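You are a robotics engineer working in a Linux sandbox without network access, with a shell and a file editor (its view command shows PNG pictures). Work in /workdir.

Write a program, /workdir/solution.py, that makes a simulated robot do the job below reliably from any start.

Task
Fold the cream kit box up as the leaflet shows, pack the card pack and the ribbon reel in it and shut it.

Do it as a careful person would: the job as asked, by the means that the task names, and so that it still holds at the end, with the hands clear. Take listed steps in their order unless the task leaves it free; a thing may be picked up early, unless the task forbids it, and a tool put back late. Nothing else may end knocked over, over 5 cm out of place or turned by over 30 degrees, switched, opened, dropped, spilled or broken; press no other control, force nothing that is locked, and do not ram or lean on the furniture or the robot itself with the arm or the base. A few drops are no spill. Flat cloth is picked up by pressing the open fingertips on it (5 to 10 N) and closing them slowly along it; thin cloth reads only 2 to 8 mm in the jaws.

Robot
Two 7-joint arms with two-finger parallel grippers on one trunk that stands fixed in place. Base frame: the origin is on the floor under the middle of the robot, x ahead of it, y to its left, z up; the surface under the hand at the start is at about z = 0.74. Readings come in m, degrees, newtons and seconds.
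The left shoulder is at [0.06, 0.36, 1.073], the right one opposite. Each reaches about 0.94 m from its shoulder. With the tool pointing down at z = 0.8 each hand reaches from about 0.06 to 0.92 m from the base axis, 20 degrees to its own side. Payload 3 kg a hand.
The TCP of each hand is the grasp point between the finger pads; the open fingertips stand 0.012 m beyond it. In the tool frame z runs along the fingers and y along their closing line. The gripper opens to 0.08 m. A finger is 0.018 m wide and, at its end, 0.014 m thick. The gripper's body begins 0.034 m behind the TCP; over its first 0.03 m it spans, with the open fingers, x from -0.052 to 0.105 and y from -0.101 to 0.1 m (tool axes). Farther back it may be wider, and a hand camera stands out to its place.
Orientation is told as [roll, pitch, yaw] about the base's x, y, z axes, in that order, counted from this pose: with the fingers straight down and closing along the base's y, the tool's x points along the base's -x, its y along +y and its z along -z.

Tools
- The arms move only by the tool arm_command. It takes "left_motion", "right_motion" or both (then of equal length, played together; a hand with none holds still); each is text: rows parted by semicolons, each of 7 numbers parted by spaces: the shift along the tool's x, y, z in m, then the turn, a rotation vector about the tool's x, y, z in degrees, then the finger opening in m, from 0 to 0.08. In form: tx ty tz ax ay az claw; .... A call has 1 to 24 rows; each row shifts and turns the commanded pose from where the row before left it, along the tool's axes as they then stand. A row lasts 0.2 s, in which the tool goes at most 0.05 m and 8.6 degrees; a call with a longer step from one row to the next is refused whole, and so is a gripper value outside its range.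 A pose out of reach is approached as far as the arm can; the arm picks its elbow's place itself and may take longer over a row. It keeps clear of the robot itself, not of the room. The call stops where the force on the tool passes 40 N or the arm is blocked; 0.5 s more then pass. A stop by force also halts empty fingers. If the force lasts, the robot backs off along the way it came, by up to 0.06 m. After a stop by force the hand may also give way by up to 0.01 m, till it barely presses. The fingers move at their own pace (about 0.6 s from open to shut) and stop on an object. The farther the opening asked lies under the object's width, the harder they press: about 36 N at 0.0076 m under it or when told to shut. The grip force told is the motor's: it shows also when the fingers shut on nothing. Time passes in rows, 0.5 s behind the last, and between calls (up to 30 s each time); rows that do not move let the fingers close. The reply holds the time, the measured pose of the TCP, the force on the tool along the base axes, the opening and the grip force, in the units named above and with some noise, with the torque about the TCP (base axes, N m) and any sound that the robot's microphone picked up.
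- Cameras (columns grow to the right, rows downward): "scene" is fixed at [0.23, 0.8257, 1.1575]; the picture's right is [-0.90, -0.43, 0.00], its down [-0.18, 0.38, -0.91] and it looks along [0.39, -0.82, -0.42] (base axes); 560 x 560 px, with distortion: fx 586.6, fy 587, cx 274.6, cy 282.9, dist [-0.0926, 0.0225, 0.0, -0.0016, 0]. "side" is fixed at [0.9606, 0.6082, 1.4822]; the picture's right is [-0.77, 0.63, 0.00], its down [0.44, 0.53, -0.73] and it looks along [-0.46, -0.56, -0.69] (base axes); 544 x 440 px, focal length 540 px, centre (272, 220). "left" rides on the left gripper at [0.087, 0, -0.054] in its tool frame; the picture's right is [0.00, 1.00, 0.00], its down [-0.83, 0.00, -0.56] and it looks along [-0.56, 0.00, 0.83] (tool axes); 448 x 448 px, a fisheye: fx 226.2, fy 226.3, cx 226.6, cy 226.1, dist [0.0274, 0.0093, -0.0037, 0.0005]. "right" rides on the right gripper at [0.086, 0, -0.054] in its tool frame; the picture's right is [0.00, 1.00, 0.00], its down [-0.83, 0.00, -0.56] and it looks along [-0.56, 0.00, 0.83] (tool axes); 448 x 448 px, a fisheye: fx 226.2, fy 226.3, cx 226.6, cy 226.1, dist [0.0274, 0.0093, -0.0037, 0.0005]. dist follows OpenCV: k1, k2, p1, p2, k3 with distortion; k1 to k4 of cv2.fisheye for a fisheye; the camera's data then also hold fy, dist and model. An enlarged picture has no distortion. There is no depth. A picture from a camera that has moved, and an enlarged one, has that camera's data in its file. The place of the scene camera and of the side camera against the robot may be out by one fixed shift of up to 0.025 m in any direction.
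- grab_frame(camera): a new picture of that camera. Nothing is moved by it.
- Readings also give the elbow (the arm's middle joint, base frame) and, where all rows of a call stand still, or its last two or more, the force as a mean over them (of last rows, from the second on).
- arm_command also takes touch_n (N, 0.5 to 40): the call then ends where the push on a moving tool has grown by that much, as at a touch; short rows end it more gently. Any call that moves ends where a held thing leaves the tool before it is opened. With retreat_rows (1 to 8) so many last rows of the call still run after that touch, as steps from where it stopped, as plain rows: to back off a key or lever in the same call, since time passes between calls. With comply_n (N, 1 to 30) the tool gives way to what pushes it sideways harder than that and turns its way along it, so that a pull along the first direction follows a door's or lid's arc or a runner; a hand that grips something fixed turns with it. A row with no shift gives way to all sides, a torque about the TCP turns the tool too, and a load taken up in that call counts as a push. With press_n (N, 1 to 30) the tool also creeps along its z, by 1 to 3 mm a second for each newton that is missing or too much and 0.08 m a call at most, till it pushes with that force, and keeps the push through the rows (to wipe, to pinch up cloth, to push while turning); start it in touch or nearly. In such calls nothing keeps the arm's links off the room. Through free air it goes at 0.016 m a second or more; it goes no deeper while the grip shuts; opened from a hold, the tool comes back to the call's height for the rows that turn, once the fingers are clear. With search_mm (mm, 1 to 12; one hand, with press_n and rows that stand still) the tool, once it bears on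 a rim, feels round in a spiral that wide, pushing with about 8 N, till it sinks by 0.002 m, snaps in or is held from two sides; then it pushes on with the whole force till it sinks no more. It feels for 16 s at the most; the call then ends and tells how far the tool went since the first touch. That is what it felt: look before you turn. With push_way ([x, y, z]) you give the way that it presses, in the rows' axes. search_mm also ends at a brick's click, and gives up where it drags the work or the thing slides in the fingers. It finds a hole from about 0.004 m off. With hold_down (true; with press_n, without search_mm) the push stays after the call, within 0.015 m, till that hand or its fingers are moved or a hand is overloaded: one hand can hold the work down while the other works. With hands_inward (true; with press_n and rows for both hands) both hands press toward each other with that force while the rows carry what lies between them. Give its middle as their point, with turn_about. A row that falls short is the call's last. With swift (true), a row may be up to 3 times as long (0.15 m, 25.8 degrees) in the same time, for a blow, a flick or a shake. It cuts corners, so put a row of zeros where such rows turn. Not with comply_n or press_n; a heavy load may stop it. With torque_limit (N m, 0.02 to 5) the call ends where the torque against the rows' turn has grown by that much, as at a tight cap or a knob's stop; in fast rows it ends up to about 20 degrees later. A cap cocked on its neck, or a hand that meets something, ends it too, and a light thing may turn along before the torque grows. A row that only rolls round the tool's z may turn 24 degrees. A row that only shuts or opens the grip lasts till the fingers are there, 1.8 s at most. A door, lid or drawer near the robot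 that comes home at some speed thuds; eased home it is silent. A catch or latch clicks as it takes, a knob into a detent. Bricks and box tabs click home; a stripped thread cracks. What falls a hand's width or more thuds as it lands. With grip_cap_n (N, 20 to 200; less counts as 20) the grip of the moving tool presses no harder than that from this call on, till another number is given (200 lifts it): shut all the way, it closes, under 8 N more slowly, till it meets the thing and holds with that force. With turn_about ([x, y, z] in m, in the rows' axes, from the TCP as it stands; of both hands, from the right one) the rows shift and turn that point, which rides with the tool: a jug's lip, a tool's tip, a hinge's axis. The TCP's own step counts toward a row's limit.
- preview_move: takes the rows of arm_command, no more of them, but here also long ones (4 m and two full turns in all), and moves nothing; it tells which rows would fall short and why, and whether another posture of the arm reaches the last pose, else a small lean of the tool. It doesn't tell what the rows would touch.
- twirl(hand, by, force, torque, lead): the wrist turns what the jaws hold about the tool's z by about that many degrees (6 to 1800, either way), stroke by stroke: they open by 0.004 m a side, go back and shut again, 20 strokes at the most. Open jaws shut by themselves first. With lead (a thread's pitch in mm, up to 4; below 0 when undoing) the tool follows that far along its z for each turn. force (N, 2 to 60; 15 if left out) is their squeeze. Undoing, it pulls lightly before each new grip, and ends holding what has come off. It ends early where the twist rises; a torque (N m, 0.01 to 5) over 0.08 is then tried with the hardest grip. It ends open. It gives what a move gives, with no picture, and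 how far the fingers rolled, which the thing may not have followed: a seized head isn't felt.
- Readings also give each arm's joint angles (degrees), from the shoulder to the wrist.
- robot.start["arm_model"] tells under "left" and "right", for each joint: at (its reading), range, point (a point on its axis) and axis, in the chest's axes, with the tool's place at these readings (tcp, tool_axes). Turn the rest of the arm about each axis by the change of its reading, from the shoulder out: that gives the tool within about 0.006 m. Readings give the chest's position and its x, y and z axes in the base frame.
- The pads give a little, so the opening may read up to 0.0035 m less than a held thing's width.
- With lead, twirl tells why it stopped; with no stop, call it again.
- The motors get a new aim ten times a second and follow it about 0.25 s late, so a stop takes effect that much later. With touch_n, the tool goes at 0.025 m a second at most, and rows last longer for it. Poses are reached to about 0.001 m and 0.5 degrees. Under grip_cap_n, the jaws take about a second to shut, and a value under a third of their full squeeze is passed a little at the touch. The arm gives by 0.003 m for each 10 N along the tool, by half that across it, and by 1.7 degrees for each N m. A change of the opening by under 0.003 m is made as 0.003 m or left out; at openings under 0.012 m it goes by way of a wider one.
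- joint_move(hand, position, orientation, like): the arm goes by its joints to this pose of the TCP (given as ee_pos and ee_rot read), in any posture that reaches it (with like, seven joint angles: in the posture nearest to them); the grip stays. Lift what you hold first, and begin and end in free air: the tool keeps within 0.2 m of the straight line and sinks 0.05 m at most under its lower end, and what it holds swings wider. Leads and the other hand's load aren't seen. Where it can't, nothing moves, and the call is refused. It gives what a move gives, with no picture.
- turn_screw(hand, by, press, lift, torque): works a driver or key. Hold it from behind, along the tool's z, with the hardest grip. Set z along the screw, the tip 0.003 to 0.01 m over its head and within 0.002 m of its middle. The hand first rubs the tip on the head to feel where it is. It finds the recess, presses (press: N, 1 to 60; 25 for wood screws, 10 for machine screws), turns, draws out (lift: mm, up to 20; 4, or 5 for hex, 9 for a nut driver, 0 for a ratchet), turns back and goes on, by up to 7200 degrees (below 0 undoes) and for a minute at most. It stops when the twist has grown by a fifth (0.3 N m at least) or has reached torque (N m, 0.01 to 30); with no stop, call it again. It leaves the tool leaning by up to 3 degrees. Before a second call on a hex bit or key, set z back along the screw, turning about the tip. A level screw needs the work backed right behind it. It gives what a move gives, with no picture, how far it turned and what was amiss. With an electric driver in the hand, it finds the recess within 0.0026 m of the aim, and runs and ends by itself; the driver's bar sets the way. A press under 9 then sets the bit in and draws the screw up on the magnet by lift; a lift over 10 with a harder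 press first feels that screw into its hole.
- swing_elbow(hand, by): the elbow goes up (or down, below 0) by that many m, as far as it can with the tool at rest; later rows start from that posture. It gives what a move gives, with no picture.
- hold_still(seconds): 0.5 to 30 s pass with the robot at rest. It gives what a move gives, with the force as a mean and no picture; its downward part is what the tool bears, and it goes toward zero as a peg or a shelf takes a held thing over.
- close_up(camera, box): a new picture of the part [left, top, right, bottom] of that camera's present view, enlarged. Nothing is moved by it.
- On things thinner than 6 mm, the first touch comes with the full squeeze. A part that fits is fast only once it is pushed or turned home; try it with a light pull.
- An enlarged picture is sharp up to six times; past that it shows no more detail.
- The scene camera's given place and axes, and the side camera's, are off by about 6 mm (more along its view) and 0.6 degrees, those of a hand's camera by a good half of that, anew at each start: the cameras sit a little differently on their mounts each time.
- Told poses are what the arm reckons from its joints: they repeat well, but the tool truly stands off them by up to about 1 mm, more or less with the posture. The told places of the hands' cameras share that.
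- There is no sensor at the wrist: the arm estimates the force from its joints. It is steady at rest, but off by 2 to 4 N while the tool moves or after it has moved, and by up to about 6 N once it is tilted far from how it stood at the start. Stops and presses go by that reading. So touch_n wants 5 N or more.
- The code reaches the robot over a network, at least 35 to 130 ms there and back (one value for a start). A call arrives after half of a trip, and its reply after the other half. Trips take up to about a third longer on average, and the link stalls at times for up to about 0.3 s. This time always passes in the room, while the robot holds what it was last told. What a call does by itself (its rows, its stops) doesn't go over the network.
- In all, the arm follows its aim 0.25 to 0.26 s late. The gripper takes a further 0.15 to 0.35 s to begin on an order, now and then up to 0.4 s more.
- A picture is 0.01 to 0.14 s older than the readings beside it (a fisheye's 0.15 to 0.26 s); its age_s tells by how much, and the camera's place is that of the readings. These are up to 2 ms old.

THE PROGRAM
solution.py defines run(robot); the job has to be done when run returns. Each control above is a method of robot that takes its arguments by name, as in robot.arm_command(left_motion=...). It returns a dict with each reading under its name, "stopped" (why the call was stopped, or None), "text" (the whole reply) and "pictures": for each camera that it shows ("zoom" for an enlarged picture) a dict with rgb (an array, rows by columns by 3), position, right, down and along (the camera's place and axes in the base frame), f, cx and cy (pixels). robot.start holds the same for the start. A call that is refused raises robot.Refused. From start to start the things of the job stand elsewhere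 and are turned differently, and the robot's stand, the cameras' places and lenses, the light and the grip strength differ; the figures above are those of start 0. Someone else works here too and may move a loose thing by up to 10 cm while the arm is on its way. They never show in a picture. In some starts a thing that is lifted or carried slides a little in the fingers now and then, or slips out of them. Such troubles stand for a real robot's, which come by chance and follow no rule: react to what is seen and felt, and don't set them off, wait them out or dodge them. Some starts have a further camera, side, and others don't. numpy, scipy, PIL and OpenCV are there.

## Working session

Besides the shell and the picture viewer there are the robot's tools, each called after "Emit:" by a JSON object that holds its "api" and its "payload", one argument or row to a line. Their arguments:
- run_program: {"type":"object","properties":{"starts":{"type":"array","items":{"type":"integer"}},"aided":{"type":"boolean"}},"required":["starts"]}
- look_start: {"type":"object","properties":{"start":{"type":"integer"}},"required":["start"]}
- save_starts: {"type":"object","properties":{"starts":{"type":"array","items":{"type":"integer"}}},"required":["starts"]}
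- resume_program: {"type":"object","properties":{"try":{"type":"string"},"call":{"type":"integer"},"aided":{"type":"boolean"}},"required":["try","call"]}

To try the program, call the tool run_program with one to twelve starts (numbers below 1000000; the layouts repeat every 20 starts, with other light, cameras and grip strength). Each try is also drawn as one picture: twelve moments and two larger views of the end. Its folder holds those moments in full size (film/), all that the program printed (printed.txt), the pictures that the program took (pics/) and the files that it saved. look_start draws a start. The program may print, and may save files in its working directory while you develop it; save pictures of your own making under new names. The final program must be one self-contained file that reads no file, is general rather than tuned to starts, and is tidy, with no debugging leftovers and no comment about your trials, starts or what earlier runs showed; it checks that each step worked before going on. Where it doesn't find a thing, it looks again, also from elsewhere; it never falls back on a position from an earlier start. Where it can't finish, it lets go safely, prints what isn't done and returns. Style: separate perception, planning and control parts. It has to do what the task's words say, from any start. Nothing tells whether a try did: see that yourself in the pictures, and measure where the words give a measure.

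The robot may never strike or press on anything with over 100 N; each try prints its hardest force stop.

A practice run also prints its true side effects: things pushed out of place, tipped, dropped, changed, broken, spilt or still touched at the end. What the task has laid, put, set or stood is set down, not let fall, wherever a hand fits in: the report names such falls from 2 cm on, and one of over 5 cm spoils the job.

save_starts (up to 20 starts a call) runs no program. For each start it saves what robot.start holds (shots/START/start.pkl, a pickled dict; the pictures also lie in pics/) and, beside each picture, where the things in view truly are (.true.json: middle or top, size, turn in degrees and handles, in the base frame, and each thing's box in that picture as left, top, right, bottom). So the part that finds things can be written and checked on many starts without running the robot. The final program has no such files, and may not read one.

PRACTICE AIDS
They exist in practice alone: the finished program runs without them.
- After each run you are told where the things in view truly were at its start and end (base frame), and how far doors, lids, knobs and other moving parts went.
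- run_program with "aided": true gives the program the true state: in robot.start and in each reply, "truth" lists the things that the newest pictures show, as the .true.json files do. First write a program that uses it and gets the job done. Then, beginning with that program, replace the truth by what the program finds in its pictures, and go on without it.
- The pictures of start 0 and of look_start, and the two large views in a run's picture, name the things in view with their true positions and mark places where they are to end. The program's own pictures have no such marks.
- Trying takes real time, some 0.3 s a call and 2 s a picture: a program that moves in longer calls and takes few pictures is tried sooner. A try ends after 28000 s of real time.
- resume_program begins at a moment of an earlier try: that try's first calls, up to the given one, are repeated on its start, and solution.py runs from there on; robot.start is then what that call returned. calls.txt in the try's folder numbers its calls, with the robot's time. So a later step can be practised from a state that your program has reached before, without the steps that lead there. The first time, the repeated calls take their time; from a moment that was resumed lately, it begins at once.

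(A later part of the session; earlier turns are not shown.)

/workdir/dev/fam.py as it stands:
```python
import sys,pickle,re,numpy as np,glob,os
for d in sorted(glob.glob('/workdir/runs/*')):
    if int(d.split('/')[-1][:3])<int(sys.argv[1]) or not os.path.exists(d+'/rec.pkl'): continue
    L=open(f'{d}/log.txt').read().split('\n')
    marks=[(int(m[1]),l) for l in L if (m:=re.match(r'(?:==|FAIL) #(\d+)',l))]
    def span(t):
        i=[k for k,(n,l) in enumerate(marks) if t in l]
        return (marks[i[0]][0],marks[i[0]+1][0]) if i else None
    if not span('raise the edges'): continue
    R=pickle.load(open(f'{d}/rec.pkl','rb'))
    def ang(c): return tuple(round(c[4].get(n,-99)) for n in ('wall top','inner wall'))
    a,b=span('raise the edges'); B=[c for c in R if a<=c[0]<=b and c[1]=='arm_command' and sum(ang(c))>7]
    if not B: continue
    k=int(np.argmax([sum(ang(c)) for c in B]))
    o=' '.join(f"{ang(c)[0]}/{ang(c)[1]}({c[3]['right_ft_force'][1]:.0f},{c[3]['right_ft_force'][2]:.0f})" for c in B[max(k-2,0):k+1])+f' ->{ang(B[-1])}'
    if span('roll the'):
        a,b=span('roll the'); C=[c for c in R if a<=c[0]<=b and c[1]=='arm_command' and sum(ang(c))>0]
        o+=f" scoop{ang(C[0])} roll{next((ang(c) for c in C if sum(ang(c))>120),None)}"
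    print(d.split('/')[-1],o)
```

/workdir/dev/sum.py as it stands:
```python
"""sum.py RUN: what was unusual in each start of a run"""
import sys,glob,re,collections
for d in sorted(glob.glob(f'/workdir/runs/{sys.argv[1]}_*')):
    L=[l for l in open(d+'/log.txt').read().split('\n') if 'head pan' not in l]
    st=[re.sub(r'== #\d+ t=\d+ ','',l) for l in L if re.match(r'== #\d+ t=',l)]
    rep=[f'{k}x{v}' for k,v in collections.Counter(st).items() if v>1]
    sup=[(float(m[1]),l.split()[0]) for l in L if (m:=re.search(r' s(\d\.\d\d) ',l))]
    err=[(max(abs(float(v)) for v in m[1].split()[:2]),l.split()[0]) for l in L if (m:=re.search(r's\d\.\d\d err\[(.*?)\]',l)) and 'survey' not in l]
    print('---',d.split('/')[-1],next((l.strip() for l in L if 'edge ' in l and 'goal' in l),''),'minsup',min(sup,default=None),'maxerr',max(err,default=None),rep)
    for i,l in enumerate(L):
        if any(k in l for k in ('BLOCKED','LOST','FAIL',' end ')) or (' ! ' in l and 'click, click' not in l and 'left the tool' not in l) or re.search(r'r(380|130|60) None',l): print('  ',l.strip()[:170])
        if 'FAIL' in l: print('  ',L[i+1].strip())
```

Emit:
{"api": "run_program", "payload": {
  "starts": [20,22,23,24,25,26,27],
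  "aided": true
}}

```text
start 20: the program ran to its end; ended at 1040 s after 521 calls; force stops 0; side effects: none; picture: runs/103_start20/film.png
truly, at the start (base frame, m): cream kit box middle [0.623, 0.159, 0.741], turned 29.0 degrees; card pack middle [0.593, -0.163, 0.756], turned -85.0 degrees; cream kit box inside top [0.623, 0.161, 0.743], turned 29.0 degrees; ribbon reel middle [0.723, -0.16, 0.756], turned -88.0 degrees; cream kit box left back ear middle [0.479, 0.184, 0.741], turned to 0.0 degrees (shut 90.0, open 0.0); cream kit box left side middle [0.525, 0.104, 0.741], turned to -0.0 degrees (shut 90.0, open 0.0); cream kit box left lid wing middle [0.444, 0.27, 0.741], turned to 0.0 degrees (shut 90.0, open 0.0); cream kit box back wall middle [0.578, 0.241, 0.741], turned to -0.0 degrees (shut 90.0, open 0.0); cream kit box lid middle [0.534, 0.317, 0.741], turned to -0.0 degrees (shut 90.0, open 0.0); cream kit box left front ear middle [0.57, 0.023, 0.741], turned to -0.0 degrees (shut 90.0, open 0.0); cream kit box lid flap middle [0.493, 0.39, 0.741], turned to 0.0 degrees (shut 90.0, open 0.0); cream kit box front wall middle [0.669, 0.078, 0.741], turned to -0.0 degrees (shut 90.0, open 0.0); cream kit box right back ear middle [0.676, 0.295, 0.741], turned to 0.0 degrees (shut 90.0, open 0.0); cream kit box right lid wing middle [0.621, 0.37, 0.741], turned to 0.0 degrees (shut 90.0, open 0.0); cream kit box right side middle [0.722, 0.215, 0.741], turned to -0.0 degrees (shut 90.0, open 0.0); cream kit box wall top middle [0.684, 0.052, 0.741], turned to -0.0 degrees (shut 90.0, open 0.0)
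truly, at the end (base frame, m): cream kit box middle [0.497, 0.083, 0.741], turned 2.0 degrees; card pack middle [0.519, 0.089, 0.751], turned 1.0 degrees; cream kit box inside top [0.497, 0.085, 0.743], turned 2.0 degrees; ribbon reel middle [0.454, 0.087, 0.751], turned -86.0 degrees; cream kit box wall top middle [0.499, 0.02, 0.795], turned to 78.3 degrees (shut 90.0, open 0.0); cream kit box lid flap middle [0.498, 0.028, 0.773], turned to 87.6 degrees (shut 90.0, open 0.0); cream kit box front wall middle [0.499, 0.017, 0.768], turned to 89.6 degrees (shut 90.0, open 0.0); cream kit box inner wall middle [0.499, 0.024, 0.77], turned to 100.8 degrees (shut 90.0, open 0.0); cream kit box left front ear middle [0.441, 0.019, 0.768], turned to 89.6 degrees (shut 90.0, open 0.0); cream kit box lid middle [0.497, 0.091, 0.795], turned to 92.2 degrees (shut 90.0, open 0.0); cream kit box right front ear middle [0.556, 0.022, 0.768], turned to 89.6 degrees (shut 90.0, open 0.0); cream kit box left lid wing middle [0.414, 0.085, 0.775], turned to 88.3 degrees (shut 90.0, open 0.0); cream kit box right lid wing middle [0.579, 0.09, 0.775], turned to 88.2 degrees (shut 90.0, open 0.0); cream kit box left side middle [0.41, 0.081, 0.768], turned to 89.3 degrees (shut 90.0, open 0.0); cream kit box right side middle [0.584, 0.086, 0.768], turned to 89.3 degrees (shut 90.0, open 0.0); cream kit box back wall middle [0.495, 0.151, 0.768], turned to 87.6 degrees (shut 90.0, open 0.0)
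truly, parts that move: cream kit box left back ear turns from 90 (shut) to 0 (open) degrees: 0 at the start, -21.1 to 145.3 on the way, 89.4 at the end; cream kit box left side turns from 90 (shut) to 0 (open) degrees: -0 at the start, -0 to 145.4 on the way, 89.3 at the end; cream kit box left lid wing turns from 90 (shut) to 0 (open) degrees: 0 at the start, -0.1 to 148.6 on the way, 88.3 at the end; cream kit box back wall turns from 90 (shut) to 0 (open) degrees: -0 at the start, -3.4 to 90.2 on the way, 87.6 at the end; cream kit box lid turns from 90 (shut) to 0 (open) degrees: -0 at the start, -0.9 to 92.2 on the way, 92.2 at the end; cream kit box left front ear turns from 90 (shut) to 0 (open) degrees: -0 at the start, -20.8 to 146.2 on the way, 89.6 at the end; cream kit box lid flap turns from 90 (shut) to 0 (open) degrees: 0 at the start, 0 to 111.9 on the way, 87.6 at the end; cream kit box front wall turns from 90 (shut) to 0 (open) degrees: -0 at the start, -0.2 to 90.5 on the way, 89.6 at the end

start 22: the program ran to its end; ended at 1022 s after 517 calls; force stops 0; side effects: none; picture: runs/103_start22/film.png
truly, at the start (base frame, m): cream kit box middle [0.471, 0.112, 0.741], turned 1.0 degrees; card pack middle [0.551, -0.203, 0.756], turned 91.0 degrees; cream kit box inside top [0.471, 0.114, 0.743], turned 1.0 degrees; ribbon reel middle [0.421, -0.198, 0.756], turned 88.0 degrees; leaflet middle [0.712, 0.125, 0.873], turned -90.0 degrees; cream kit box right back ear middle [0.583, 0.206, 0.741], turned to 0.0 degrees (shut 90.0, open 0.0); cream kit box right lid wing middle [0.571, 0.298, 0.741], turned to 0.0 degrees (shut 90.0, open 0.0); cream kit box back wall middle [0.47, 0.206, 0.741], turned to -0.0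 degrees (shut 90.0, open 0.0); cream kit box right side middle [0.584, 0.114, 0.741], turned to -0.0 degrees (shut 90.0, open 0.0); goods board middle [0.481, -0.2, 0.744], turned 88.0 degrees; cream kit box lid middle [0.469, 0.294, 0.741], turned to -0.0 degrees (shut 90.0, open 0.0); cream kit box lid flap middle [0.468, 0.377, 0.741], turned to 0.0 degrees (shut 90.0, open 0.0); cream kit box right front ear middle [0.585, 0.021, 0.741], turned to -0.0 degrees (shut 90.0, open 0.0); cream kit box left lid wing middle [0.367, 0.296, 0.741], turned to 0.0 degrees (shut 90.0, open 0.0); cream kit box inner wall middle [0.472, -0.04, 0.741], turned to -0.0 degrees (shut 90.0, open 0.0); cream kit box left back ear middle [0.357, 0.204, 0.741], turned to 0.0 degrees (shut 90.0, open 0.0)
truly, at the end (base frame, m): cream kit box middle [0.453, 0.094, 0.741], turned 1.0 degrees; card pack middle [0.477, 0.099, 0.751], turned -178.0 degrees; cream kit box inside top [0.453, 0.096, 0.743], turned 1.0 degrees; ribbon reel middle [0.41, 0.098, 0.751], turned 88.0 degrees; cream kit box wall top middle [0.453, 0.031, 0.795], turned to 78.7 degrees (shut 90.0, open 0.0); cream kit box front wall middle [0.453, 0.027, 0.768], turned to 89.6 degrees (shut 90.0, open 0.0); cream kit box inner wall middle [0.453, 0.034, 0.77], turned to 100.4 degrees (shut 90.0, open 0.0); cream kit box lid flap middle [0.453, 0.039, 0.77], turned to 86.4 degrees (shut 90.0, open 0.0); cream kit box left front ear middle [0.396, 0.03, 0.768], turned to 89.6 degrees (shut 90.0, open 0.0); cream kit box right front ear middle [0.511, 0.031, 0.768], turned to 89.6 degrees (shut 90.0, open 0.0); cream kit box lid middle [0.453, 0.101, 0.793], turned to 93.4 degrees (shut 90.0, open 0.0); cream kit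 box left lid wing middle [0.37, 0.098, 0.773], turned to 88.2 degrees (shut 90.0, open 0.0); cream kit box right lid wing middle [0.535, 0.099, 0.773], turned to 88.5 degrees (shut 90.0, open 0.0); cream kit box left side middle [0.366, 0.093, 0.768], turned to 89.5 degrees (shut 90.0, open 0.0); cream kit box right side middle [0.54, 0.095, 0.768], turned to 89.5 degrees (shut 90.0, open 0.0); cream kit box back wall middle [0.452, 0.162, 0.768], turned to 87.9 degrees (shut 90.0, open 0.0)
truly, parts that move: cream kit box right back ear turns from 90 (shut) to 0 (open) degrees: 0 at the start, -16.4 to 144.1 on the way, 89.5 at the end; cream kit box right lid wing turns from 90 (shut) to 0 (open) degrees: 0 at the start, 0 to 148.7 on the way, 88.5 at the end; cream kit box back wall turns from 90 (shut) to 0 (open) degrees: -0 at the start, -3.2 to 90 on the way, 87.9 at the end; cream kit box right side turns from 90 (shut) to 0 (open) degrees: -0 at the start, -0 to 143.6 on the way, 89.5 at the end; cream kit box lid turns from 90 (shut) to 0 (open) degrees: -0 at the start, -1.5 to 93.4 on the way, 93.4 at the end; cream kit box lid flap turns from 90 (shut) to 0 (open) degrees: 0 at the start, 0 to 111.2 on the way, 86.4 at the end; cream kit box right front ear turns from 90 (shut) to 0 (open) degrees: -0 at the start, -16.2 to 145.6 on the way, 89.6 at the end; cream kit box left lid wing turns from 90 (shut) to 0 (open) degrees: 0 at the start, 0 to 148.4 on the way, 88.2 at the end

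start 23: the program ran to its end; ended at 1163 s after 564 calls; force stops 0; side effects: none; picture: runs/103_start23/film.png
truly, at the start (base frame, m): cream kit box middle [0.403, 0.16, 0.741], turned -19.0 degrees; card pack middle [0.512, -0.161, 0.756], turned 100.0 degrees; cream kit box inside top [0.404, 0.161, 0.743], turned -19.0 degrees; ribbon reel middle [0.383, -0.176, 0.756], turned 97.0 degrees; cream kit box right back ear middle [0.541, 0.21, 0.741], turned to 0.0 degrees (shut 90.0, open 0.0); cream kit box back wall middle [0.434, 0.248, 0.741], turned to -0.0 degrees (shut 90.0, open 0.0); cream kit box right lid wing middle [0.56, 0.3, 0.741], turned to 0.0 degrees (shut 90.0, open 0.0); cream kit box lid middle [0.463, 0.331, 0.741], turned to -0.0 degrees (shut 90.0, open 0.0); cream kit box right side middle [0.51, 0.122, 0.741], turned to -0.0 degrees (shut 90.0, open 0.0); cream kit box left back ear middle [0.327, 0.284, 0.741], turned to 0.0 degrees (shut 90.0, open 0.0); cream kit box lid flap middle [0.491, 0.41, 0.741], turned to 0.0 degrees (shut 90.0, open 0.0); leaflet middle [0.76, 0.166, 0.873], turned -82.0 degrees; cream kit box left lid wing middle [0.368, 0.367, 0.741], turned to 0.0 degrees (shut 90.0, open 0.0); cream kit box right front ear middle [0.48, 0.035, 0.741], turned to -0.0 degrees (shut 90.0, open 0.0); cream kit box front wall middle [0.373, 0.072, 0.741], turned to -0.0 degrees (shut 90.0, open 0.0); cream kit box left side middle [0.297, 0.197, 0.741], turned to -0.0 degrees (shut 90.0, open 0.0)
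truly, at the end (base frame, m): cream kit box middle [0.477, 0.118, 0.741], turned 3.0 degrees; card pack middle [0.5, 0.122, 0.751], turned -177.0 degrees; cream kit box inside top [0.477, 0.12, 0.743], turned 3.0 degrees; ribbon reel middle [0.432, 0.119, 0.751], turned 100.0 degrees; cream kit box wall top middle [0.481, 0.055, 0.795], turned to 78.2 degrees (shut 90.0, open 0.0); cream kit box front wall middle [0.481, 0.052, 0.768], turned to 89.6 degrees (shut 90.0, open 0.0); cream kit box inner wall middle [0.481, 0.059, 0.77], turned to 100.9 degrees (shut 90.0, open 0.0); cream kit box lid flap middle [0.48, 0.063, 0.771], turned to 86.6 degrees (shut 90.0, open 0.0); cream kit box left front ear middle [0.423, 0.052, 0.768], turned to 89.6 degrees (shut 90.0, open 0.0); cream kit box right front ear middle [0.538, 0.058, 0.768], turned to 89.6 degrees (shut 90.0, open 0.0); cream kit box lid middle [0.477, 0.125, 0.794], turned to 93.2 degrees (shut 90.0, open 0.0); cream kit box left lid wing middle [0.395, 0.118, 0.774], turned to 88.1 degrees (shut 90.0, open 0.0); cream kit box right lid wing middle [0.56, 0.127, 0.774], turned to 88.5 degrees (shut 90.0, open 0.0); cream kit box left side middle [0.391, 0.114, 0.768], turned to 89.4 degrees (shut 90.0, open 0.0); cream kit box right side middle [0.564, 0.123, 0.768], turned to 89.4 degrees (shut 90.0, open 0.0); cream kit box back wall middle [0.474, 0.186, 0.768], turned to 87.7 degrees (shut 90.0, open 0.0)
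truly, parts that move: cream kit box right back ear turns from 90 (shut) to 0 (open) degrees: 0 at the start, -13.6 to 143.8 on the way, 89.5 at the end; cream kit box back wall turns from 90 (shut) to 0 (open) degrees: -0 at the start, -3.5 to 90 on the way, 87.7 at the end; cream kit box right lid wing turns from 90 (shut) to 0 (open) degrees: 0 at the start, 0 to 148.7 on the way, 88.5 at the end; cream kit box lid turns from 90 (shut) to 0 (open) degrees: -0 at the start, -1.5 to 93.2 on the way, 93.2 at the end; cream kit box right side turns from 90 (shut) to 0 (open) degrees: -0 at the start, -0 to 142.7 on the way, 89.4 at the end; cream kit box left back ear turns from 90 (shut) to 0 (open) degrees: 0 at the start, -24.9 to 146.3 on the way, 89.5 at the end; cream kit box lid flap turns from 90 (shut) to 0 (open) degrees: 0 at the start, 0 to 108.3 on the way, 86.6 at the end; cream kit box left lid wing turns from 90 (shut) to 0 (open) degrees: 0 at the start, 0 to 148.2 on the way, 88.1 at the end

start 24: the program ran to its end; ended at 1085 s after 548 calls; force stops 0; side effects: none; picture: runs/103_start24/film.png
truly, at the start (base frame, m): cream kit box middle [0.644, 0.159, 0.741], turned 24.0 degrees; card pack middle [0.622, -0.171, 0.756], turned 120.0 degrees; cream kit box inside top [0.643, 0.161, 0.743], turned 24.0 degrees; ribbon reel middle [0.507, -0.231, 0.756], turned 117.0 degrees; cream kit box back wall middle [0.606, 0.245, 0.741], turned to -0.0 degrees (shut 90.0, open 0.0); cream kit box right back ear middle [0.71, 0.29, 0.741], turned to 0.0 degrees (shut 90.0, open 0.0); cream kit box lid middle [0.571, 0.326, 0.741], turned to -0.0 degrees (shut 90.0, open 0.0); cream kit box right lid wing middle [0.663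, 0.369, 0.741], turned to 0.0 degrees (shut 90.0, open 0.0); cream kit box right side middle [0.747, 0.205, 0.741], turned to -0.0 degrees (shut 90.0, open 0.0); cream kit box left back ear middle [0.503, 0.199, 0.741], turned to 0.0 degrees (shut 90.0, open 0.0); goods board middle [0.56, -0.203, 0.744], turned 117.0 degrees; cream kit box left lid wing middle [0.477, 0.287, 0.741], turned to 0.0 degrees (shut 90.0, open 0.0); cream kit box lid flap middle [0.538, 0.402, 0.741], turned to 0.0 degrees (shut 90.0, open 0.0); cream kit box left side middle [0.54, 0.114, 0.741], turned to -0.0 degrees (shut 90.0, open 0.0); cream kit box front wall middle [0.681, 0.074, 0.741], turned to -0.0 degrees (shut 90.0, open 0.0); cream kit box right front ear middle [0.784, 0.12, 0.741], turned to -0.0 degrees (shut 90.0, open 0.0)
truly, at the end (base frame, m): cream kit box middle [0.498, 0.093, 0.741], turned 1.0 degrees; card pack middle [0.522, 0.097, 0.751], turned -179.0 degrees; cream kit box inside top [0.498, 0.095, 0.743], turned 1.0 degrees; ribbon reel middle [0.454, 0.095, 0.751], turned 119.0 degrees; cream kit box wall top middle [0.498, 0.029, 0.795], turned to 79.4 degrees (shut 90.0, open 0.0); cream kit box front wall middle [0.498, 0.026, 0.768], turned to 89.6 degrees (shut 90.0, open 0.0); cream kit box inner wall middle [0.498, 0.033, 0.77], turned to 99.7 degrees (shut 90.0, open 0.0); cream kit box lid flap middle [0.498, 0.037, 0.768], turned to 87.3 degrees (shut 90.0, open 0.0); cream kit box right front ear middle [0.556, 0.03, 0.768], turned to 89.6 degrees (shut 90.0, open 0.0); cream kit box left front ear middle [0.441, 0.029, 0.768], turned to 89.6 degrees (shut 90.0, open 0.0); cream kit box lid middle [0.498, 0.099, 0.792], turned to 92.7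 degrees (shut 90.0, open 0.0); cream kit box right lid wing middle [0.58, 0.097, 0.772], turned to 88.3 degrees (shut 90.0, open 0.0); cream kit box left lid wing middle [0.415, 0.095, 0.772], turned to 88.8 degrees (shut 90.0, open 0.0); cream kit box right side middle [0.584, 0.094, 0.768], turned to 89.5 degrees (shut 90.0, open 0.0); cream kit box left side middle [0.411, 0.092, 0.768], turned to 89.5 degrees (shut 90.0, open 0.0); cream kit box back wall middle [0.497, 0.16, 0.768], turned to 89.4 degrees (shut 90.0, open 0.0)
truly, parts that move: cream kit box back wall turns from 90 (shut) to 0 (open) degrees: -0 at the start, -3.1 to 89.5 on the way, 89.4 at the end; cream kit box right back ear turns from 90 (shut) to 0 (open) degrees: 0 at the start, -13.7 to 144.7 on the way, 89.6 at the end; cream kit box lid turns from 90 (shut) to 0 (open) degrees: -0 at the start, -0.8 to 92.7 on the way, 92.7 at the end; cream kit box right lid wing turns from 90 (shut) to 0 (open) degrees: 0 at the start, 0 to 148.4 on the way, 88.3 at the end; cream kit box right side turns from 90 (shut) to 0 (open) degrees: -0 at the start, -0 to 142.7 on the way, 89.5 at the end; cream kit box left back ear turns from 90 (shut) to 0 (open) degrees: 0 at the start, -24.6 to 145.5 on the way, 89.6 at the end; cream kit box left lid wing turns from 90 (shut) to 0 (open) degrees: 0 at the start, -0.1 to 149.5 on the way, 88.8 at the end; cream kit box lid flap turns from 90 (shut) to 0 (open) degrees: 0 at the start, 0 to 103.3 on the way, 87.3 at the end

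start 25: the program ran to its end; ended at 994 s after 492 calls; force stops 0; side effects: none; picture: runs/103_start25/film.png
truly, at the start (base frame, m): cream kit box middle [0.504, 0.095, 0.741], turned 27.0 degrees; card pack middle [0.469, -0.202, 0.756], turned -73.0 degrees; cream kit box inside top [0.503, 0.096, 0.743], turned 27.0 degrees; ribbon reel middle [0.596, -0.17, 0.756], turned -76.0 degrees; cream kit box right back ear middle [0.563, 0.228, 0.741], turned to 0.0 degrees (shut 90.0, open 0.0); cream kit box right side middle [0.605, 0.145, 0.741], turned to -0.0 degrees (shut 90.0, open 0.0); cream kit box right lid wing middle [0.512, 0.305, 0.741], turned to 0.0 degrees (shut 90.0, open 0.0); cream kit box back wall middle [0.462, 0.178, 0.741], turned to -0.0 degrees (shut 90.0, open 0.0); goods board middle [0.537, -0.185, 0.744], turned -76.0 degrees; cream kit box right front ear middle [0.646, 0.063, 0.741], turned to -0.0 degrees (shut 90.0, open 0.0); cream kit box lid middle [0.423, 0.257, 0.741], turned to -0.0 degrees (shut 90.0, open 0.0); leaflet middle [0.819, 0.069, 0.873], turned -91.0 degrees; cream kit box front wall middle [0.546, 0.011, 0.741], turned to -0.0 degrees (shut 90.0, open 0.0); cream kit box wall top middle [0.559, -0.015, 0.741], turned to -0.0 degrees (shut 90.0, open 0.0); cream kit box lid flap middle [0.385, 0.331, 0.741], turned to 0.0 degrees (shut 90.0, open 0.0); cream kit box left back ear middle [0.361, 0.127, 0.741], turned to 0.0 degrees (shut 90.0, open 0.0)
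truly, at the end (base frame, m): cream kit box middle [0.499, 0.091, 0.741], turned 2.0 degrees; card pack middle [0.524, 0.094, 0.751], turned 0.0 degrees; cream kit box inside top [0.499, 0.092, 0.743], turned 2.0 degrees; ribbon reel middle [0.455, 0.093, 0.751], turned -74.0 degrees; cream kit box wall top middle [0.501, 0.027, 0.795], turned to 78.6 degrees (shut 90.0, open 0.0); cream kit box front wall middle [0.501, 0.024, 0.768], turned to 89.6 degrees (shut 90.0, open 0.0); cream kit box inner wall middle [0.501, 0.031, 0.77], turned to 100.4 degrees (shut 90.0, open 0.0); cream kit box lid flap middle [0.5, 0.035, 0.771], turned to 87.4 degrees (shut 90.0, open 0.0); cream kit box right front ear middle [0.558, 0.029, 0.768], turned to 89.6 degrees (shut 90.0, open 0.0); cream kit box left front ear middle [0.443, 0.026, 0.768], turned to 89.6 degrees (shut 90.0, open 0.0); cream kit box lid middle [0.499, 0.097, 0.794], turned to 92.5 degrees (shut 90.0, open 0.0); cream kit box right lid wing middle [0.581, 0.097, 0.774], turned to 88.0 degrees (shut 90.0, open 0.0); cream kit box left lid wing middle [0.416, 0.092, 0.774], turned to 88.9 degrees (shut 90.0, open 0.0); cream kit box right side middle [0.586, 0.093, 0.768], turned to 89.4 degrees (shut 90.0, open 0.0); cream kit box left side middle [0.412, 0.088, 0.768], turned to 89.4 degrees (shut 90.0, open 0.0); cream kit box back wall middle [0.497, 0.158, 0.768], turned to 88.3 degrees (shut 90.0, open 0.0)
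truly, parts that move: cream kit box right back ear turns from 90 (shut) to 0 (open) degrees: 0 at the start, -13 to 144.8 on the way, 89.5 at the end; cream kit box right side turns from 90 (shut) to 0 (open) degrees: -0 at the start, -0 to 142.4 on the way, 89.4 at the end; cream kit box right lid wing turns from 90 (shut) to 0 (open) degrees: 0 at the start, 0 to 147.4 on the way, 88 at the end; cream kit box back wall turns from 90 (shut) to 0 (open) degrees: -0 at the start, -3.1 to 88.4 on the way, 88.3 at the end; cream kit box right front ear turns from 90 (shut) to 0 (open) degrees: -0 at the start, -12.8 to 146.3 on the way, 89.6 at the end; cream kit box lid turns from 90 (shut) to 0 (open) degrees: -0 at the start, -1.2 to 92.5 on the way, 92.5 at the end; cream kit box front wall turns from 90 (shut) to 0 (open) degrees: -0 at the start, -0.2 to 90.5 on the way, 89.6 at the end; cream kit box wall top turns from 90 (shut) to 0 (open) degrees: -0 at the start, -0.1 to 81.1 on the way, 78.6 at the end

start 26: the program ran to its end; ended at 1012 s after 497 calls; force stops 0; side effects: none; picture: runs/103_start26/film.png
truly, at the start (base frame, m): cream kit box middle [0.45, 0.129, 0.741], turned -21.0 degrees; card pack middle [0.507, -0.212, 0.756], turned 65.0 degrees; cream kit box inside top [0.451, 0.131, 0.743], turned -21.0 degrees; ribbon reel middle [0.392, -0.151, 0.756], turned 62.0 degrees; cream kit box right back ear middle [0.589, 0.175, 0.741], turned to 0.0 degrees (shut 90.0, open 0.0); cream kit box right lid wing middle [0.611, 0.265, 0.741], turned to 0.0 degrees (shut 90.0, open 0.0); cream kit box back wall middle [0.484, 0.216, 0.741], turned to -0.0 degrees (shut 90.0, open 0.0); cream kit box right side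 middle [0.555, 0.089, 0.741], turned to -0.0 degrees (shut 90.0, open 0.0); cream kit box lid middle [0.515, 0.298, 0.741], turned to -0.0 degrees (shut 90.0, open 0.0); leaflet middle [0.787, 0.036, 0.873], turned -109.0 degrees; goods board middle [0.445, -0.179, 0.744], turned 62.0 degrees; cream kit box lid flap middle [0.545, 0.376, 0.741], turned to 0.0 degrees (shut 90.0, open 0.0); cream kit box right front ear middle [0.522, 0.002, 0.741], turned to -0.0 degrees (shut 90.0, open 0.0); cream kit box left lid wing middle [0.422, 0.338, 0.741], turned to 0.0 degrees (shut 90.0, open 0.0); cream kit box left back ear middle [0.378, 0.257, 0.741], turned to 0.0 degrees (shut 90.0, open 0.0); cream kit box front wall middle [0.416, 0.042, 0.741], turned to -0.0 degrees (shut 90.0, open 0.0)
truly, at the end (base frame, m): cream kit box middle [0.504, 0.118, 0.741], turned 0.0 degrees; card pack middle [0.53, 0.12, 0.751], turned -180.0 degrees; cream kit box inside top [0.504, 0.119, 0.743], turned 0.0 degrees; ribbon reel middle [0.461, 0.121, 0.751], turned 62.0 degrees; cream kit box wall top middle [0.504, 0.054, 0.795], turned to 78.7 degrees (shut 90.0, open 0.0); cream kit box front wall middle [0.504, 0.051, 0.768], turned to 89.6 degrees (shut 90.0, open 0.0); cream kit box inner wall middle [0.504, 0.058, 0.77], turned to 100.4 degrees (shut 90.0, open 0.0); cream kit box lid flap middle [0.504, 0.061, 0.768], turned to 88.2 degrees (shut 90.0, open 0.0); cream kit box right front ear middle [0.562, 0.054, 0.768], turned to 89.6 degrees (shut 90.0, open 0.0); cream kit box left front ear middle [0.447, 0.054, 0.768], turned to 89.6 degrees (shut 90.0, open 0.0); cream kit box lid middle [0.504, 0.123, 0.793], turned to 92.0 degrees (shut 90.0, open 0.0);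 cream kit box right lid wing middle [0.587, 0.12, 0.773], turned to 88.2 degrees (shut 90.0, open 0.0); cream kit box left lid wing middle [0.422, 0.12, 0.773], turned to 88.3 degrees (shut 90.0, open 0.0); cream kit box right side middle [0.591, 0.118, 0.768], turned to 89.4 degrees (shut 90.0, open 0.0); cream kit box left side middle [0.417, 0.118, 0.768], turned to 89.4 degrees (shut 90.0, open 0.0); cream kit box back wall middle [0.504, 0.184, 0.768], turned to 89.8 degrees (shut 90.0, open 0.0)
truly, parts that move: cream kit box right back ear turns from 90 (shut) to 0 (open) degrees: 0 at the start, -15.9 to 144.5 on the way, 89.6 at the end; cream kit box right lid wing turns from 90 (shut) to 0 (open) degrees: 0 at the start, 0 to 148.2 on the way, 88.2 at the end; cream kit box back wall turns from 90 (shut) to 0 (open) degrees: -0 at the start, -3.7 to 90.1 on the way, 89.8 at the end; cream kit box right side turns from 90 (shut) to 0 (open) degrees: -0 at the start, -0 to 143.5 on the way, 89.4 at the end; cream kit box lid turns from 90 (shut) to 0 (open) degrees: -0 at the start, -2.5 to 92 on the way, 92 at the end; cream kit box lid flap turns from 90 (shut) to 0 (open) degrees: 0 at the start, 0 to 109.8 on the way, 88.2 at the end; cream kit box right front ear turns from 90 (shut) to 0 (open) degrees: -0 at the start, -15.2 to 145.3 on the way, 89.6 at the end; cream kit box left lid wing turns from 90 (shut) to 0 (open) degrees: 0 at the start, 0 to 148.5 on the way, 88.3 at the end

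start 27: the program ran to its end; ended at 1023 s after 497 calls; force stops 0; side effects: none; picture: runs/103_start27/film.png
truly, at the start (base frame, m): cream kit box middle [0.583, 0.136, 0.741], turned -4.0 degrees; card pack middle [0.572, -0.139, 0.756], turned 112.0 degrees; cream kit box inside top [0.583, 0.138, 0.743], turned -4.0 degrees; ribbon reel middle [0.449, -0.181, 0.756], turned 109.0 degrees; goods board middle [0.505, -0.162, 0.744], turned 109.0 degrees; cream kit box back wall middle [0.59, 0.229, 0.741], turned to -0.0 degrees (shut 90.0, open 0.0); cream kit box lid middle [0.597, 0.317, 0.741], turned to -0.0 degrees (shut 90.0, open 0.0); cream kit box left back ear middle [0.477, 0.237, 0.741], turned to 0.0 degrees (shut 90.0, open 0.0); cream kit box left lid wing middle [0.496, 0.327, 0.741], turned to 0.0 degrees (shut 90.0, open 0.0); cream kit box inner wall middle [0.572, -0.016, 0.741], turned to -0.0 degrees (shut 90.0, open 0.0); cream kit box left side middle [0.47, 0.144, 0.741], turned to -0.0 degrees (shut 90.0, open 0.0); cream kit box right back ear middle [0.703, 0.22, 0.741], turned to 0.0 degrees (shut 90.0, open 0.0); cream kit box right lid wing middle [0.698, 0.312, 0.741], turned to 0.0 degrees (shut 90.0, open 0.0); cream kit box lid flap middle [0.603, 0.4, 0.741], turned to 0.0 degrees (shut 90.0, open 0.0); cream kit box wall top middle [0.574, 0.013, 0.741], turned to -0.0 degrees (shut 90.0, open 0.0); cream kit box right side middle [0.696, 0.128, 0.741], turned to -0.0 degrees (shut 90.0, open 0.0)
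truly, at the end (base frame, m): cream kit box middle [0.496, 0.121, 0.741], turned 0.0 degrees; card pack middle [0.521, 0.123, 0.751], turned 179.0 degrees; cream kit box inside top [0.496, 0.123, 0.743], turned 0.0 degrees; ribbon reel middle [0.453, 0.127, 0.751], turned 109.0 degrees; cream kit box wall top middle [0.496, 0.058, 0.795], turned to 78.3 degrees (shut 90.0, open 0.0); cream kit box front wall middle [0.496, 0.055, 0.768], turned to 89.6 degrees (shut 90.0, open 0.0); cream kit box inner wall middle [0.496, 0.062, 0.77], turned to 100.7 degrees (shut 90.0, open 0.0); cream kit box lid flap middle [0.496, 0.065, 0.771], turned to 89.0 degrees (shut 90.0, open 0.0); cream kit box left front ear middle [0.438, 0.058, 0.768], turned to 89.6 degrees (shut 90.0, open 0.0); cream kit box right front ear middle [0.553, 0.058, 0.768], turned to 89.6 degrees (shut 90.0, open 0.0); cream kit box lid middle [0.496, 0.127, 0.794], turned to 91.1 degrees (shut 90.0, open 0.0); cream kit box left lid wing middle [0.414, 0.124, 0.774], turned to 88.5 degrees (shut 90.0, open 0.0); cream kit box right lid wing middle [0.579, 0.124, 0.774], turned to 88.0 degrees (shut 90.0, open 0.0); cream kit box left side middle [0.409, 0.122, 0.768], turned to 89.3 degrees (shut 90.0, open 0.0); cream kit box right side middle [0.583, 0.121, 0.768], turned to 89.3 degrees (shut 90.0, open 0.0); cream kit box back wall middle [0.496, 0.188, 0.768], turned to 89.6 degrees (shut 90.0, open 0.0)
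truly, parts that move: cream kit box back wall turns from 90 (shut) to 0 (open) degrees: -0 at the start, -3.8 to 89.7 on the way, 89.6 at the end; cream kit box lid turns from 90 (shut) to 0 (open) degrees: -0 at the start, -1.1 to 91.1 on the way, 91.1 at the end; cream kit box left back ear turns from 90 (shut) to 0 (open) degrees: 0 at the start, -23.9 to 144 on the way, 89.6 at the end; cream kit box left lid wing turns from 90 (shut) to 0 (open) degrees: 0 at the start, 0 to 148.8 on the way, 88.5 at the end; cream kit box inner wall turns from 90 (shut) to 0 (open) degrees: -0 at the start, -0 to 130 on the way, 100.7 at the end; cream kit box left side turns from 90 (shut) to 0 (open) degrees: -0 at the start, -0 to 146.5 on the way, 89.3 at the end; cream kit box right back ear turns from 90 (shut) to 0 (open) degrees: 0 at the start, -16.7 to 143.3 on the way, 89.6 at the end; cream kit box right lid wing turns from 90 (shut) to 0 (open) degrees: 0 at the start, 0 to 145.2 on the way, 88 at the end
```

```bash
cd /workdir; python dev/sum.py 103; python dev/fam.py 103
```

```text
--- 103_start20 edge 374.0 goal [485.  90.   0.] minsup (0.42, '#355') maxerr (4.3, '#503') []
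   == #521 end (496.8,83.4,1.7) FW=90 WT=78 IW=101 BW=88 L=92 F=88 ns=89 nfe=90 nbe=89 nw=88 fs=89 ffe=90 fbe=89 fw=88
--- 103_start22 edge 227.0 goal [440.  90.   0.] minsup (0.75, '#499') maxerr (2.4, '#499') []
   == #517 end (452.6,94.3,0.6) FW=90 WT=79 IW=100 BW=88 L=93 F=86 ns=90 nfe=90 nbe=90 nw=88 fs=90 ffe=90 fbe=90 fw=88
--- 103_start23 edge 227.0 goal [470. 115.   3.] minsup (0.53, '#145') maxerr (2.4, '#85') ['slide the blank within easy reachx2', "fold the lid's far wingx2"]
   == #564 end (477.4,118.3,3.0) FW=90 WT=78 IW=101 BW=88 L=93 F=87 ns=89 nfe=90 nbe=90 nw=88 fs=89 ffe=90 fbe=90 fw=88
--- 103_start24 edge 377.0 goal [485.  90.   0.] minsup (0.66, '#284') maxerr (1.9, '#170') ['raise the edges of the wallsx2']
   == #548 end (497.5,93.0,0.6) FW=90 WT=79 IW=100 BW=89 L=93 F=87 ns=90 nfe=90 nbe=90 nw=89 fs=90 ffe=90 fbe=90 fw=88
--- 103_start25 edge 329.0 goal [485.  90.   0.] minsup (0.54, '#122') maxerr (3.2, '#378') []
   == #492 end (498.8,90.7,1.7) FW=90 WT=79 IW=100 BW=88 L=92 F=87 ns=89 nfe=90 nbe=90 nw=89 fs=89 ffe=90 fbe=90 fw=88
--- 103_start26 edge 227.0 goal [495. 115.   0.] minsup (0.67, '#238') maxerr (2.4, '#480') []
   == #497 end (504.1,117.7,-0.0) FW=90 WT=79 IW=100 BW=90 L=92 F=88 ns=89 nfe=90 nbe=90 nw=88 fs=89 ffe=90 fbe=90 fw=88
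--- 103_start27 edge 326.0 goal [485. 120.   0.] minsup (0.51, '#333') maxerr (3.0, '#293') []
   == #497 end (496.1,121.3,-0.1) FW=90 WT=78 IW=101 BW=90 L=91 F=89 ns=89 nfe=90 nbe=90 nw=88 fs=89 ffe=90 fbe=90 fw=88
103_start20 15/16(-13,2) 9/46(-12,10) 8/65(-6,9) ->(0, 30) scoop(1, 31) roll(10, 123)
103_start22 15/17(-16,5) 14/40(-14,11) 14/61(-6,6) ->(3, 28) scoop(4, 29) roll(13, 120)
103_start23 16/16(-14,3) 16/38(-12,6) 16/59(-6,3) ->(4, 27) scoop(5, 28) roll(14, 119)
103_start24 6/6(-11,0) 15/16(-16,3) ->(15, 16) scoop(4, 30) roll(14, 121)
103_start25 15/17(-15,4) 11/45(-12,10) 10/66(-4,3) ->(0, 31) scoop(1, 31) roll(10, 123)
103_start26 14/16(-16,6) 11/44(-12,9) 9/64(-7,7) ->(0, 30) scoop(1, 30) roll(10, 124)
103_start27 15/16(-16,7) 10/44(-12,10) 8/65(-6,11) ->(0, 30) scoop(1, 31) roll(10, 122)
```

```bash
cd /workdir && wc -l src/*.py && cat dev/build.sh && cat src/a_geometry.py
```

```text
  175 src/a_geometry.py
  444 src/b_perception.py
  387 src/c_planning.py
  226 src/d_arms.py
  561 src/e_job.py
   60 src/x_hook.py
   34 src/y_see.py
   38 src/y_truth.py
 1925 total
#!/bin/bash
# build.sh truth|see|final ["run body"]
cd /workdir/src
case $1 in
 truth) cat a_geometry.py c_planning.py d_arms.py e_job.py x_hook.py y_truth.py > ../solution.py;;
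 see) cat a_geometry.py b_perception.py c_planning.py d_arms.py e_job.py x_hook.py y_see.py > ../solution.py;;
 final) cat a_geometry.py b_perception.py c_planning.py d_arms.py e_job.py > ../solution.py; exit;;
esac
printf '%s\n' "${3:-}" "def run(robot):" "    ${2:-practise(robot,Packer)}" >> ../solution.py
"""Folds the cream kit box, packs the card pack and the ribbon reel in it and shuts it.

Card springs back, so every crease is bent past its angle by one hand while the other holds
the box down. The hand cameras follow the box and its creases, and each step is checked.

Lengths are in mm, angles in degrees, forces in N. The box frame has its origin on the table
under the middle of the base; X runs across the box, away from the robot, and Y toward the lid.
"""
from collections import namedtuple
from contextlib import suppress
from itertools import product

import cv2
import numpy as np
from scipy.optimize import least_squares
from scipy.spatial.transform import Rotation

# ======================================================================================
# Geometry
# ======================================================================================

LEFT, RIGHT = HANDS = ("left", "right")
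NEAR, FAR = -1, 1
PACK, REEL = "card pack", "ribbon reel"
X, Y, Z = np.eye(3)
DOWN = np.diag([-1.0, 1.0, -1.0])
TABLE_Z = 740.0
SHOULDERS = {LEFT: np.array([60.0, 360, 1073]), RIGHT: np.array([60.0, -360, 1073])}

# The gripper, in its tool frame.
TIP = 12.0
HALF_WIDTH = 9.0
THICKNESS = 14.0
WIDE_OPEN = 80.0

Pose = namedtuple("Pose", "position axes gap")


def vec(*values):
    return np.array(values, float)


def unit(vector):
    return vector / np.maximum(np.linalg.norm(vector, axis=-1, keepdims=True), 1e-9)


def heading(angle):
    return vec(np.cos(np.radians(angle)), np.sin(np.radians(angle)))


def turn(axis, angle):
    return cv2.Rodrigues(np.asarray(axis, float) * np.radians(angle))[0]


def attitude(yaw, lean_x=0.0, lean_y=0.0):
    """Axes of a downward tool whose top leans toward +X and +Y by the given angles."""
    return turn(X, -lean_y) @ turn(Y, lean_x) @ turn(Z, yaw) @ DOWN


def at(point, axes, gap=None, tool_point=(0, 0, TIP)):
    """The pose that puts a point of the tool at a point in space. No gap: the jaws stay."""
    return Pose(vec(*point) - axes @ vec(*tool_point), axes, gap)


def moved(pose, shift):
    return pose._replace(position=pose.position + shift)


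def blend(first, last, count):
    """count evenly spaced values after first, ending with last."""
    return np.linspace(first, last, count + 1)[1:]


class Unfinished(Exception):
    """The job cannot go on."""


# ======================================================================================
# The box: panels of the flat blank and the creases between them
# ======================================================================================

CARD = 3.0
MID = CARD / 2
HALF_X, HALF_Y = 86.5, 66.5
WALL = 53.0
WALL_TOP = 7.0
INNER_WALL = 51.0
TAB = 3.0
EAR_HINGE = 63.3
LID = 123.1
WING_HINGE, WING = 82.0, 44.5
FLAP = 44.3
RIM = MID + WALL
LID_HINGE = HALF_Y + WALL
FLAP_HINGE = LID_HINGE + LID
INNER_END = -(HALF_Y + WALL + WALL_TOP + INNER_WALL)

Panel = namedtuple("Panel", "parent hinge outward outline")


def part(kind, side):
    return ("far " if side == FAR else "near ") + kind


def blank_panels():
    def whole(half):
        return np.array(half + [(-x, y) for x, y in reversed(half)], float)

    top, inner = -HALF_Y - WALL, -HALF_Y - WALL - WALL_TOP
    panels = {
        "base": Panel(None, None, None, whole([(HALF_X, -HALF_Y), (HALF_X, HALF_Y)])),
        "front wall": Panel("base", -HALF_Y * Y, -Y,
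                            whole([(HALF_X, -HALF_Y), (88, -73), (88, top)])),
        "wall top": Panel("front wall", top * Y, -Y, whole([(84, top), (84, inner)])),
        "inner wall": Panel("wall top", inner * Y, -Y, whole([
            (83.7, inner), (81, INNER_END), (65.5, INNER_END), (63.5, INNER_END - TAB),
            (31.5, INNER_END - TAB), (29.5, INNER_END)])),
        "back wall": Panel("base", HALF_Y * Y, Y, whole([(HALF_X, HALF_Y), (HALF_X, LID_HINGE)])),
        "lid": Panel("back wall", LID_HINGE * Y, Y, whole([(82.5, LID_HINGE), (82.5, FLAP_HINGE)])),
        "flap": Panel("lid", FLAP_HINGE * Y, Y, whole([(77, FLAP_HINGE), (65.3, FLAP_HINGE + FLAP)])),
    }
    side_wall = np.array([(HALF_X, -63.5), (HALF_X + WALL, -63.5), (HALF_X + WALL, 63.5), (HALF_X, 63.5)])
    ear = np.array([(89.5, EAR_HINGE), (137.3, EAR_HINGE), (137.3, 103), (128, 123), (89.5, 123)])
    wing = np.array([(WING_HINGE, 125.5), (90.5, 127.5), (100, 133.5), (108.5, 143), (118, 158),
                     (WING_HINGE + WING, 175), (WING_HINGE + WING, 219), (WING_HINGE, 236)])
    for side in (NEAR, FAR):
        wall = part("side", side)
        panels[wall] = Panel("base", side * HALF_X * X, side * X, side_wall * (side, 1))
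        panels[part("front ear", side)] = Panel(wall, -EAR_HINGE * Y, -Y, ear * (side, -1))
        panels[part("back ear", side)] = Panel(wall, EAR_HINGE * Y, Y, ear * (side, 1))
        panels[part("wing", side)] = Panel("lid", side * WING_HINGE * X, side * X, wing * (side, 1))
    return panels


PANELS = blank_panels()
CREASES = [name for name in PANELS if name != "base"]


class Box:
    """Where the box stands and how far each crease is folded."""

    def __init__(self, x, y, yaw, angles=None):
        self.x, self.y, self.yaw = float(x), float(y), float(yaw)
        self.angles = dict(angles or dict.fromkeys(CREASES, 0.0))
        self.place = vec(x, y, yaw)
        self.origin = vec(x, y, TABLE_Z)
        self.axes = turn(Z, yaw)

    def placed(self, x, y, yaw):
        return Box(x, y, yaw, self.angles)

    def folded(self, angles):
        return Box(self.x, self.y, self.yaw, {**self.angles, **angles})

    def to_world(self, pose):
        return Pose(self.origin + self.axes @ pose.position, self.axes @ pose.axes, pose.gap)

    def from_world(self, pose):
        return Pose((pose.position - self.origin) @ self.axes, self.axes.T @ pose.axes, pose.gap)

    def covers(self, point):
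        """Whether a point of the world lies over the base."""
        return np.all(np.abs((point - self.origin) @ self.axes)[:2] < (HALF_X, HALF_Y))

    def frames(self):
        """For each panel, the rotation and shift from flat blank to world coordinates."""
        frames = {"base": (self.axes, self.origin)}
        for name in CREASES:
            parent, hinge, outward, _ = PANELS[name]
            axes, shift = frames[parent]
            fold = turn((outward[1], -outward[0], 0), self.angles[name])
            pivot = hinge + MID * Z
            frames[name] = axes @ fold, shift + axes @ (pivot - fold @ pivot)
        return frames
```

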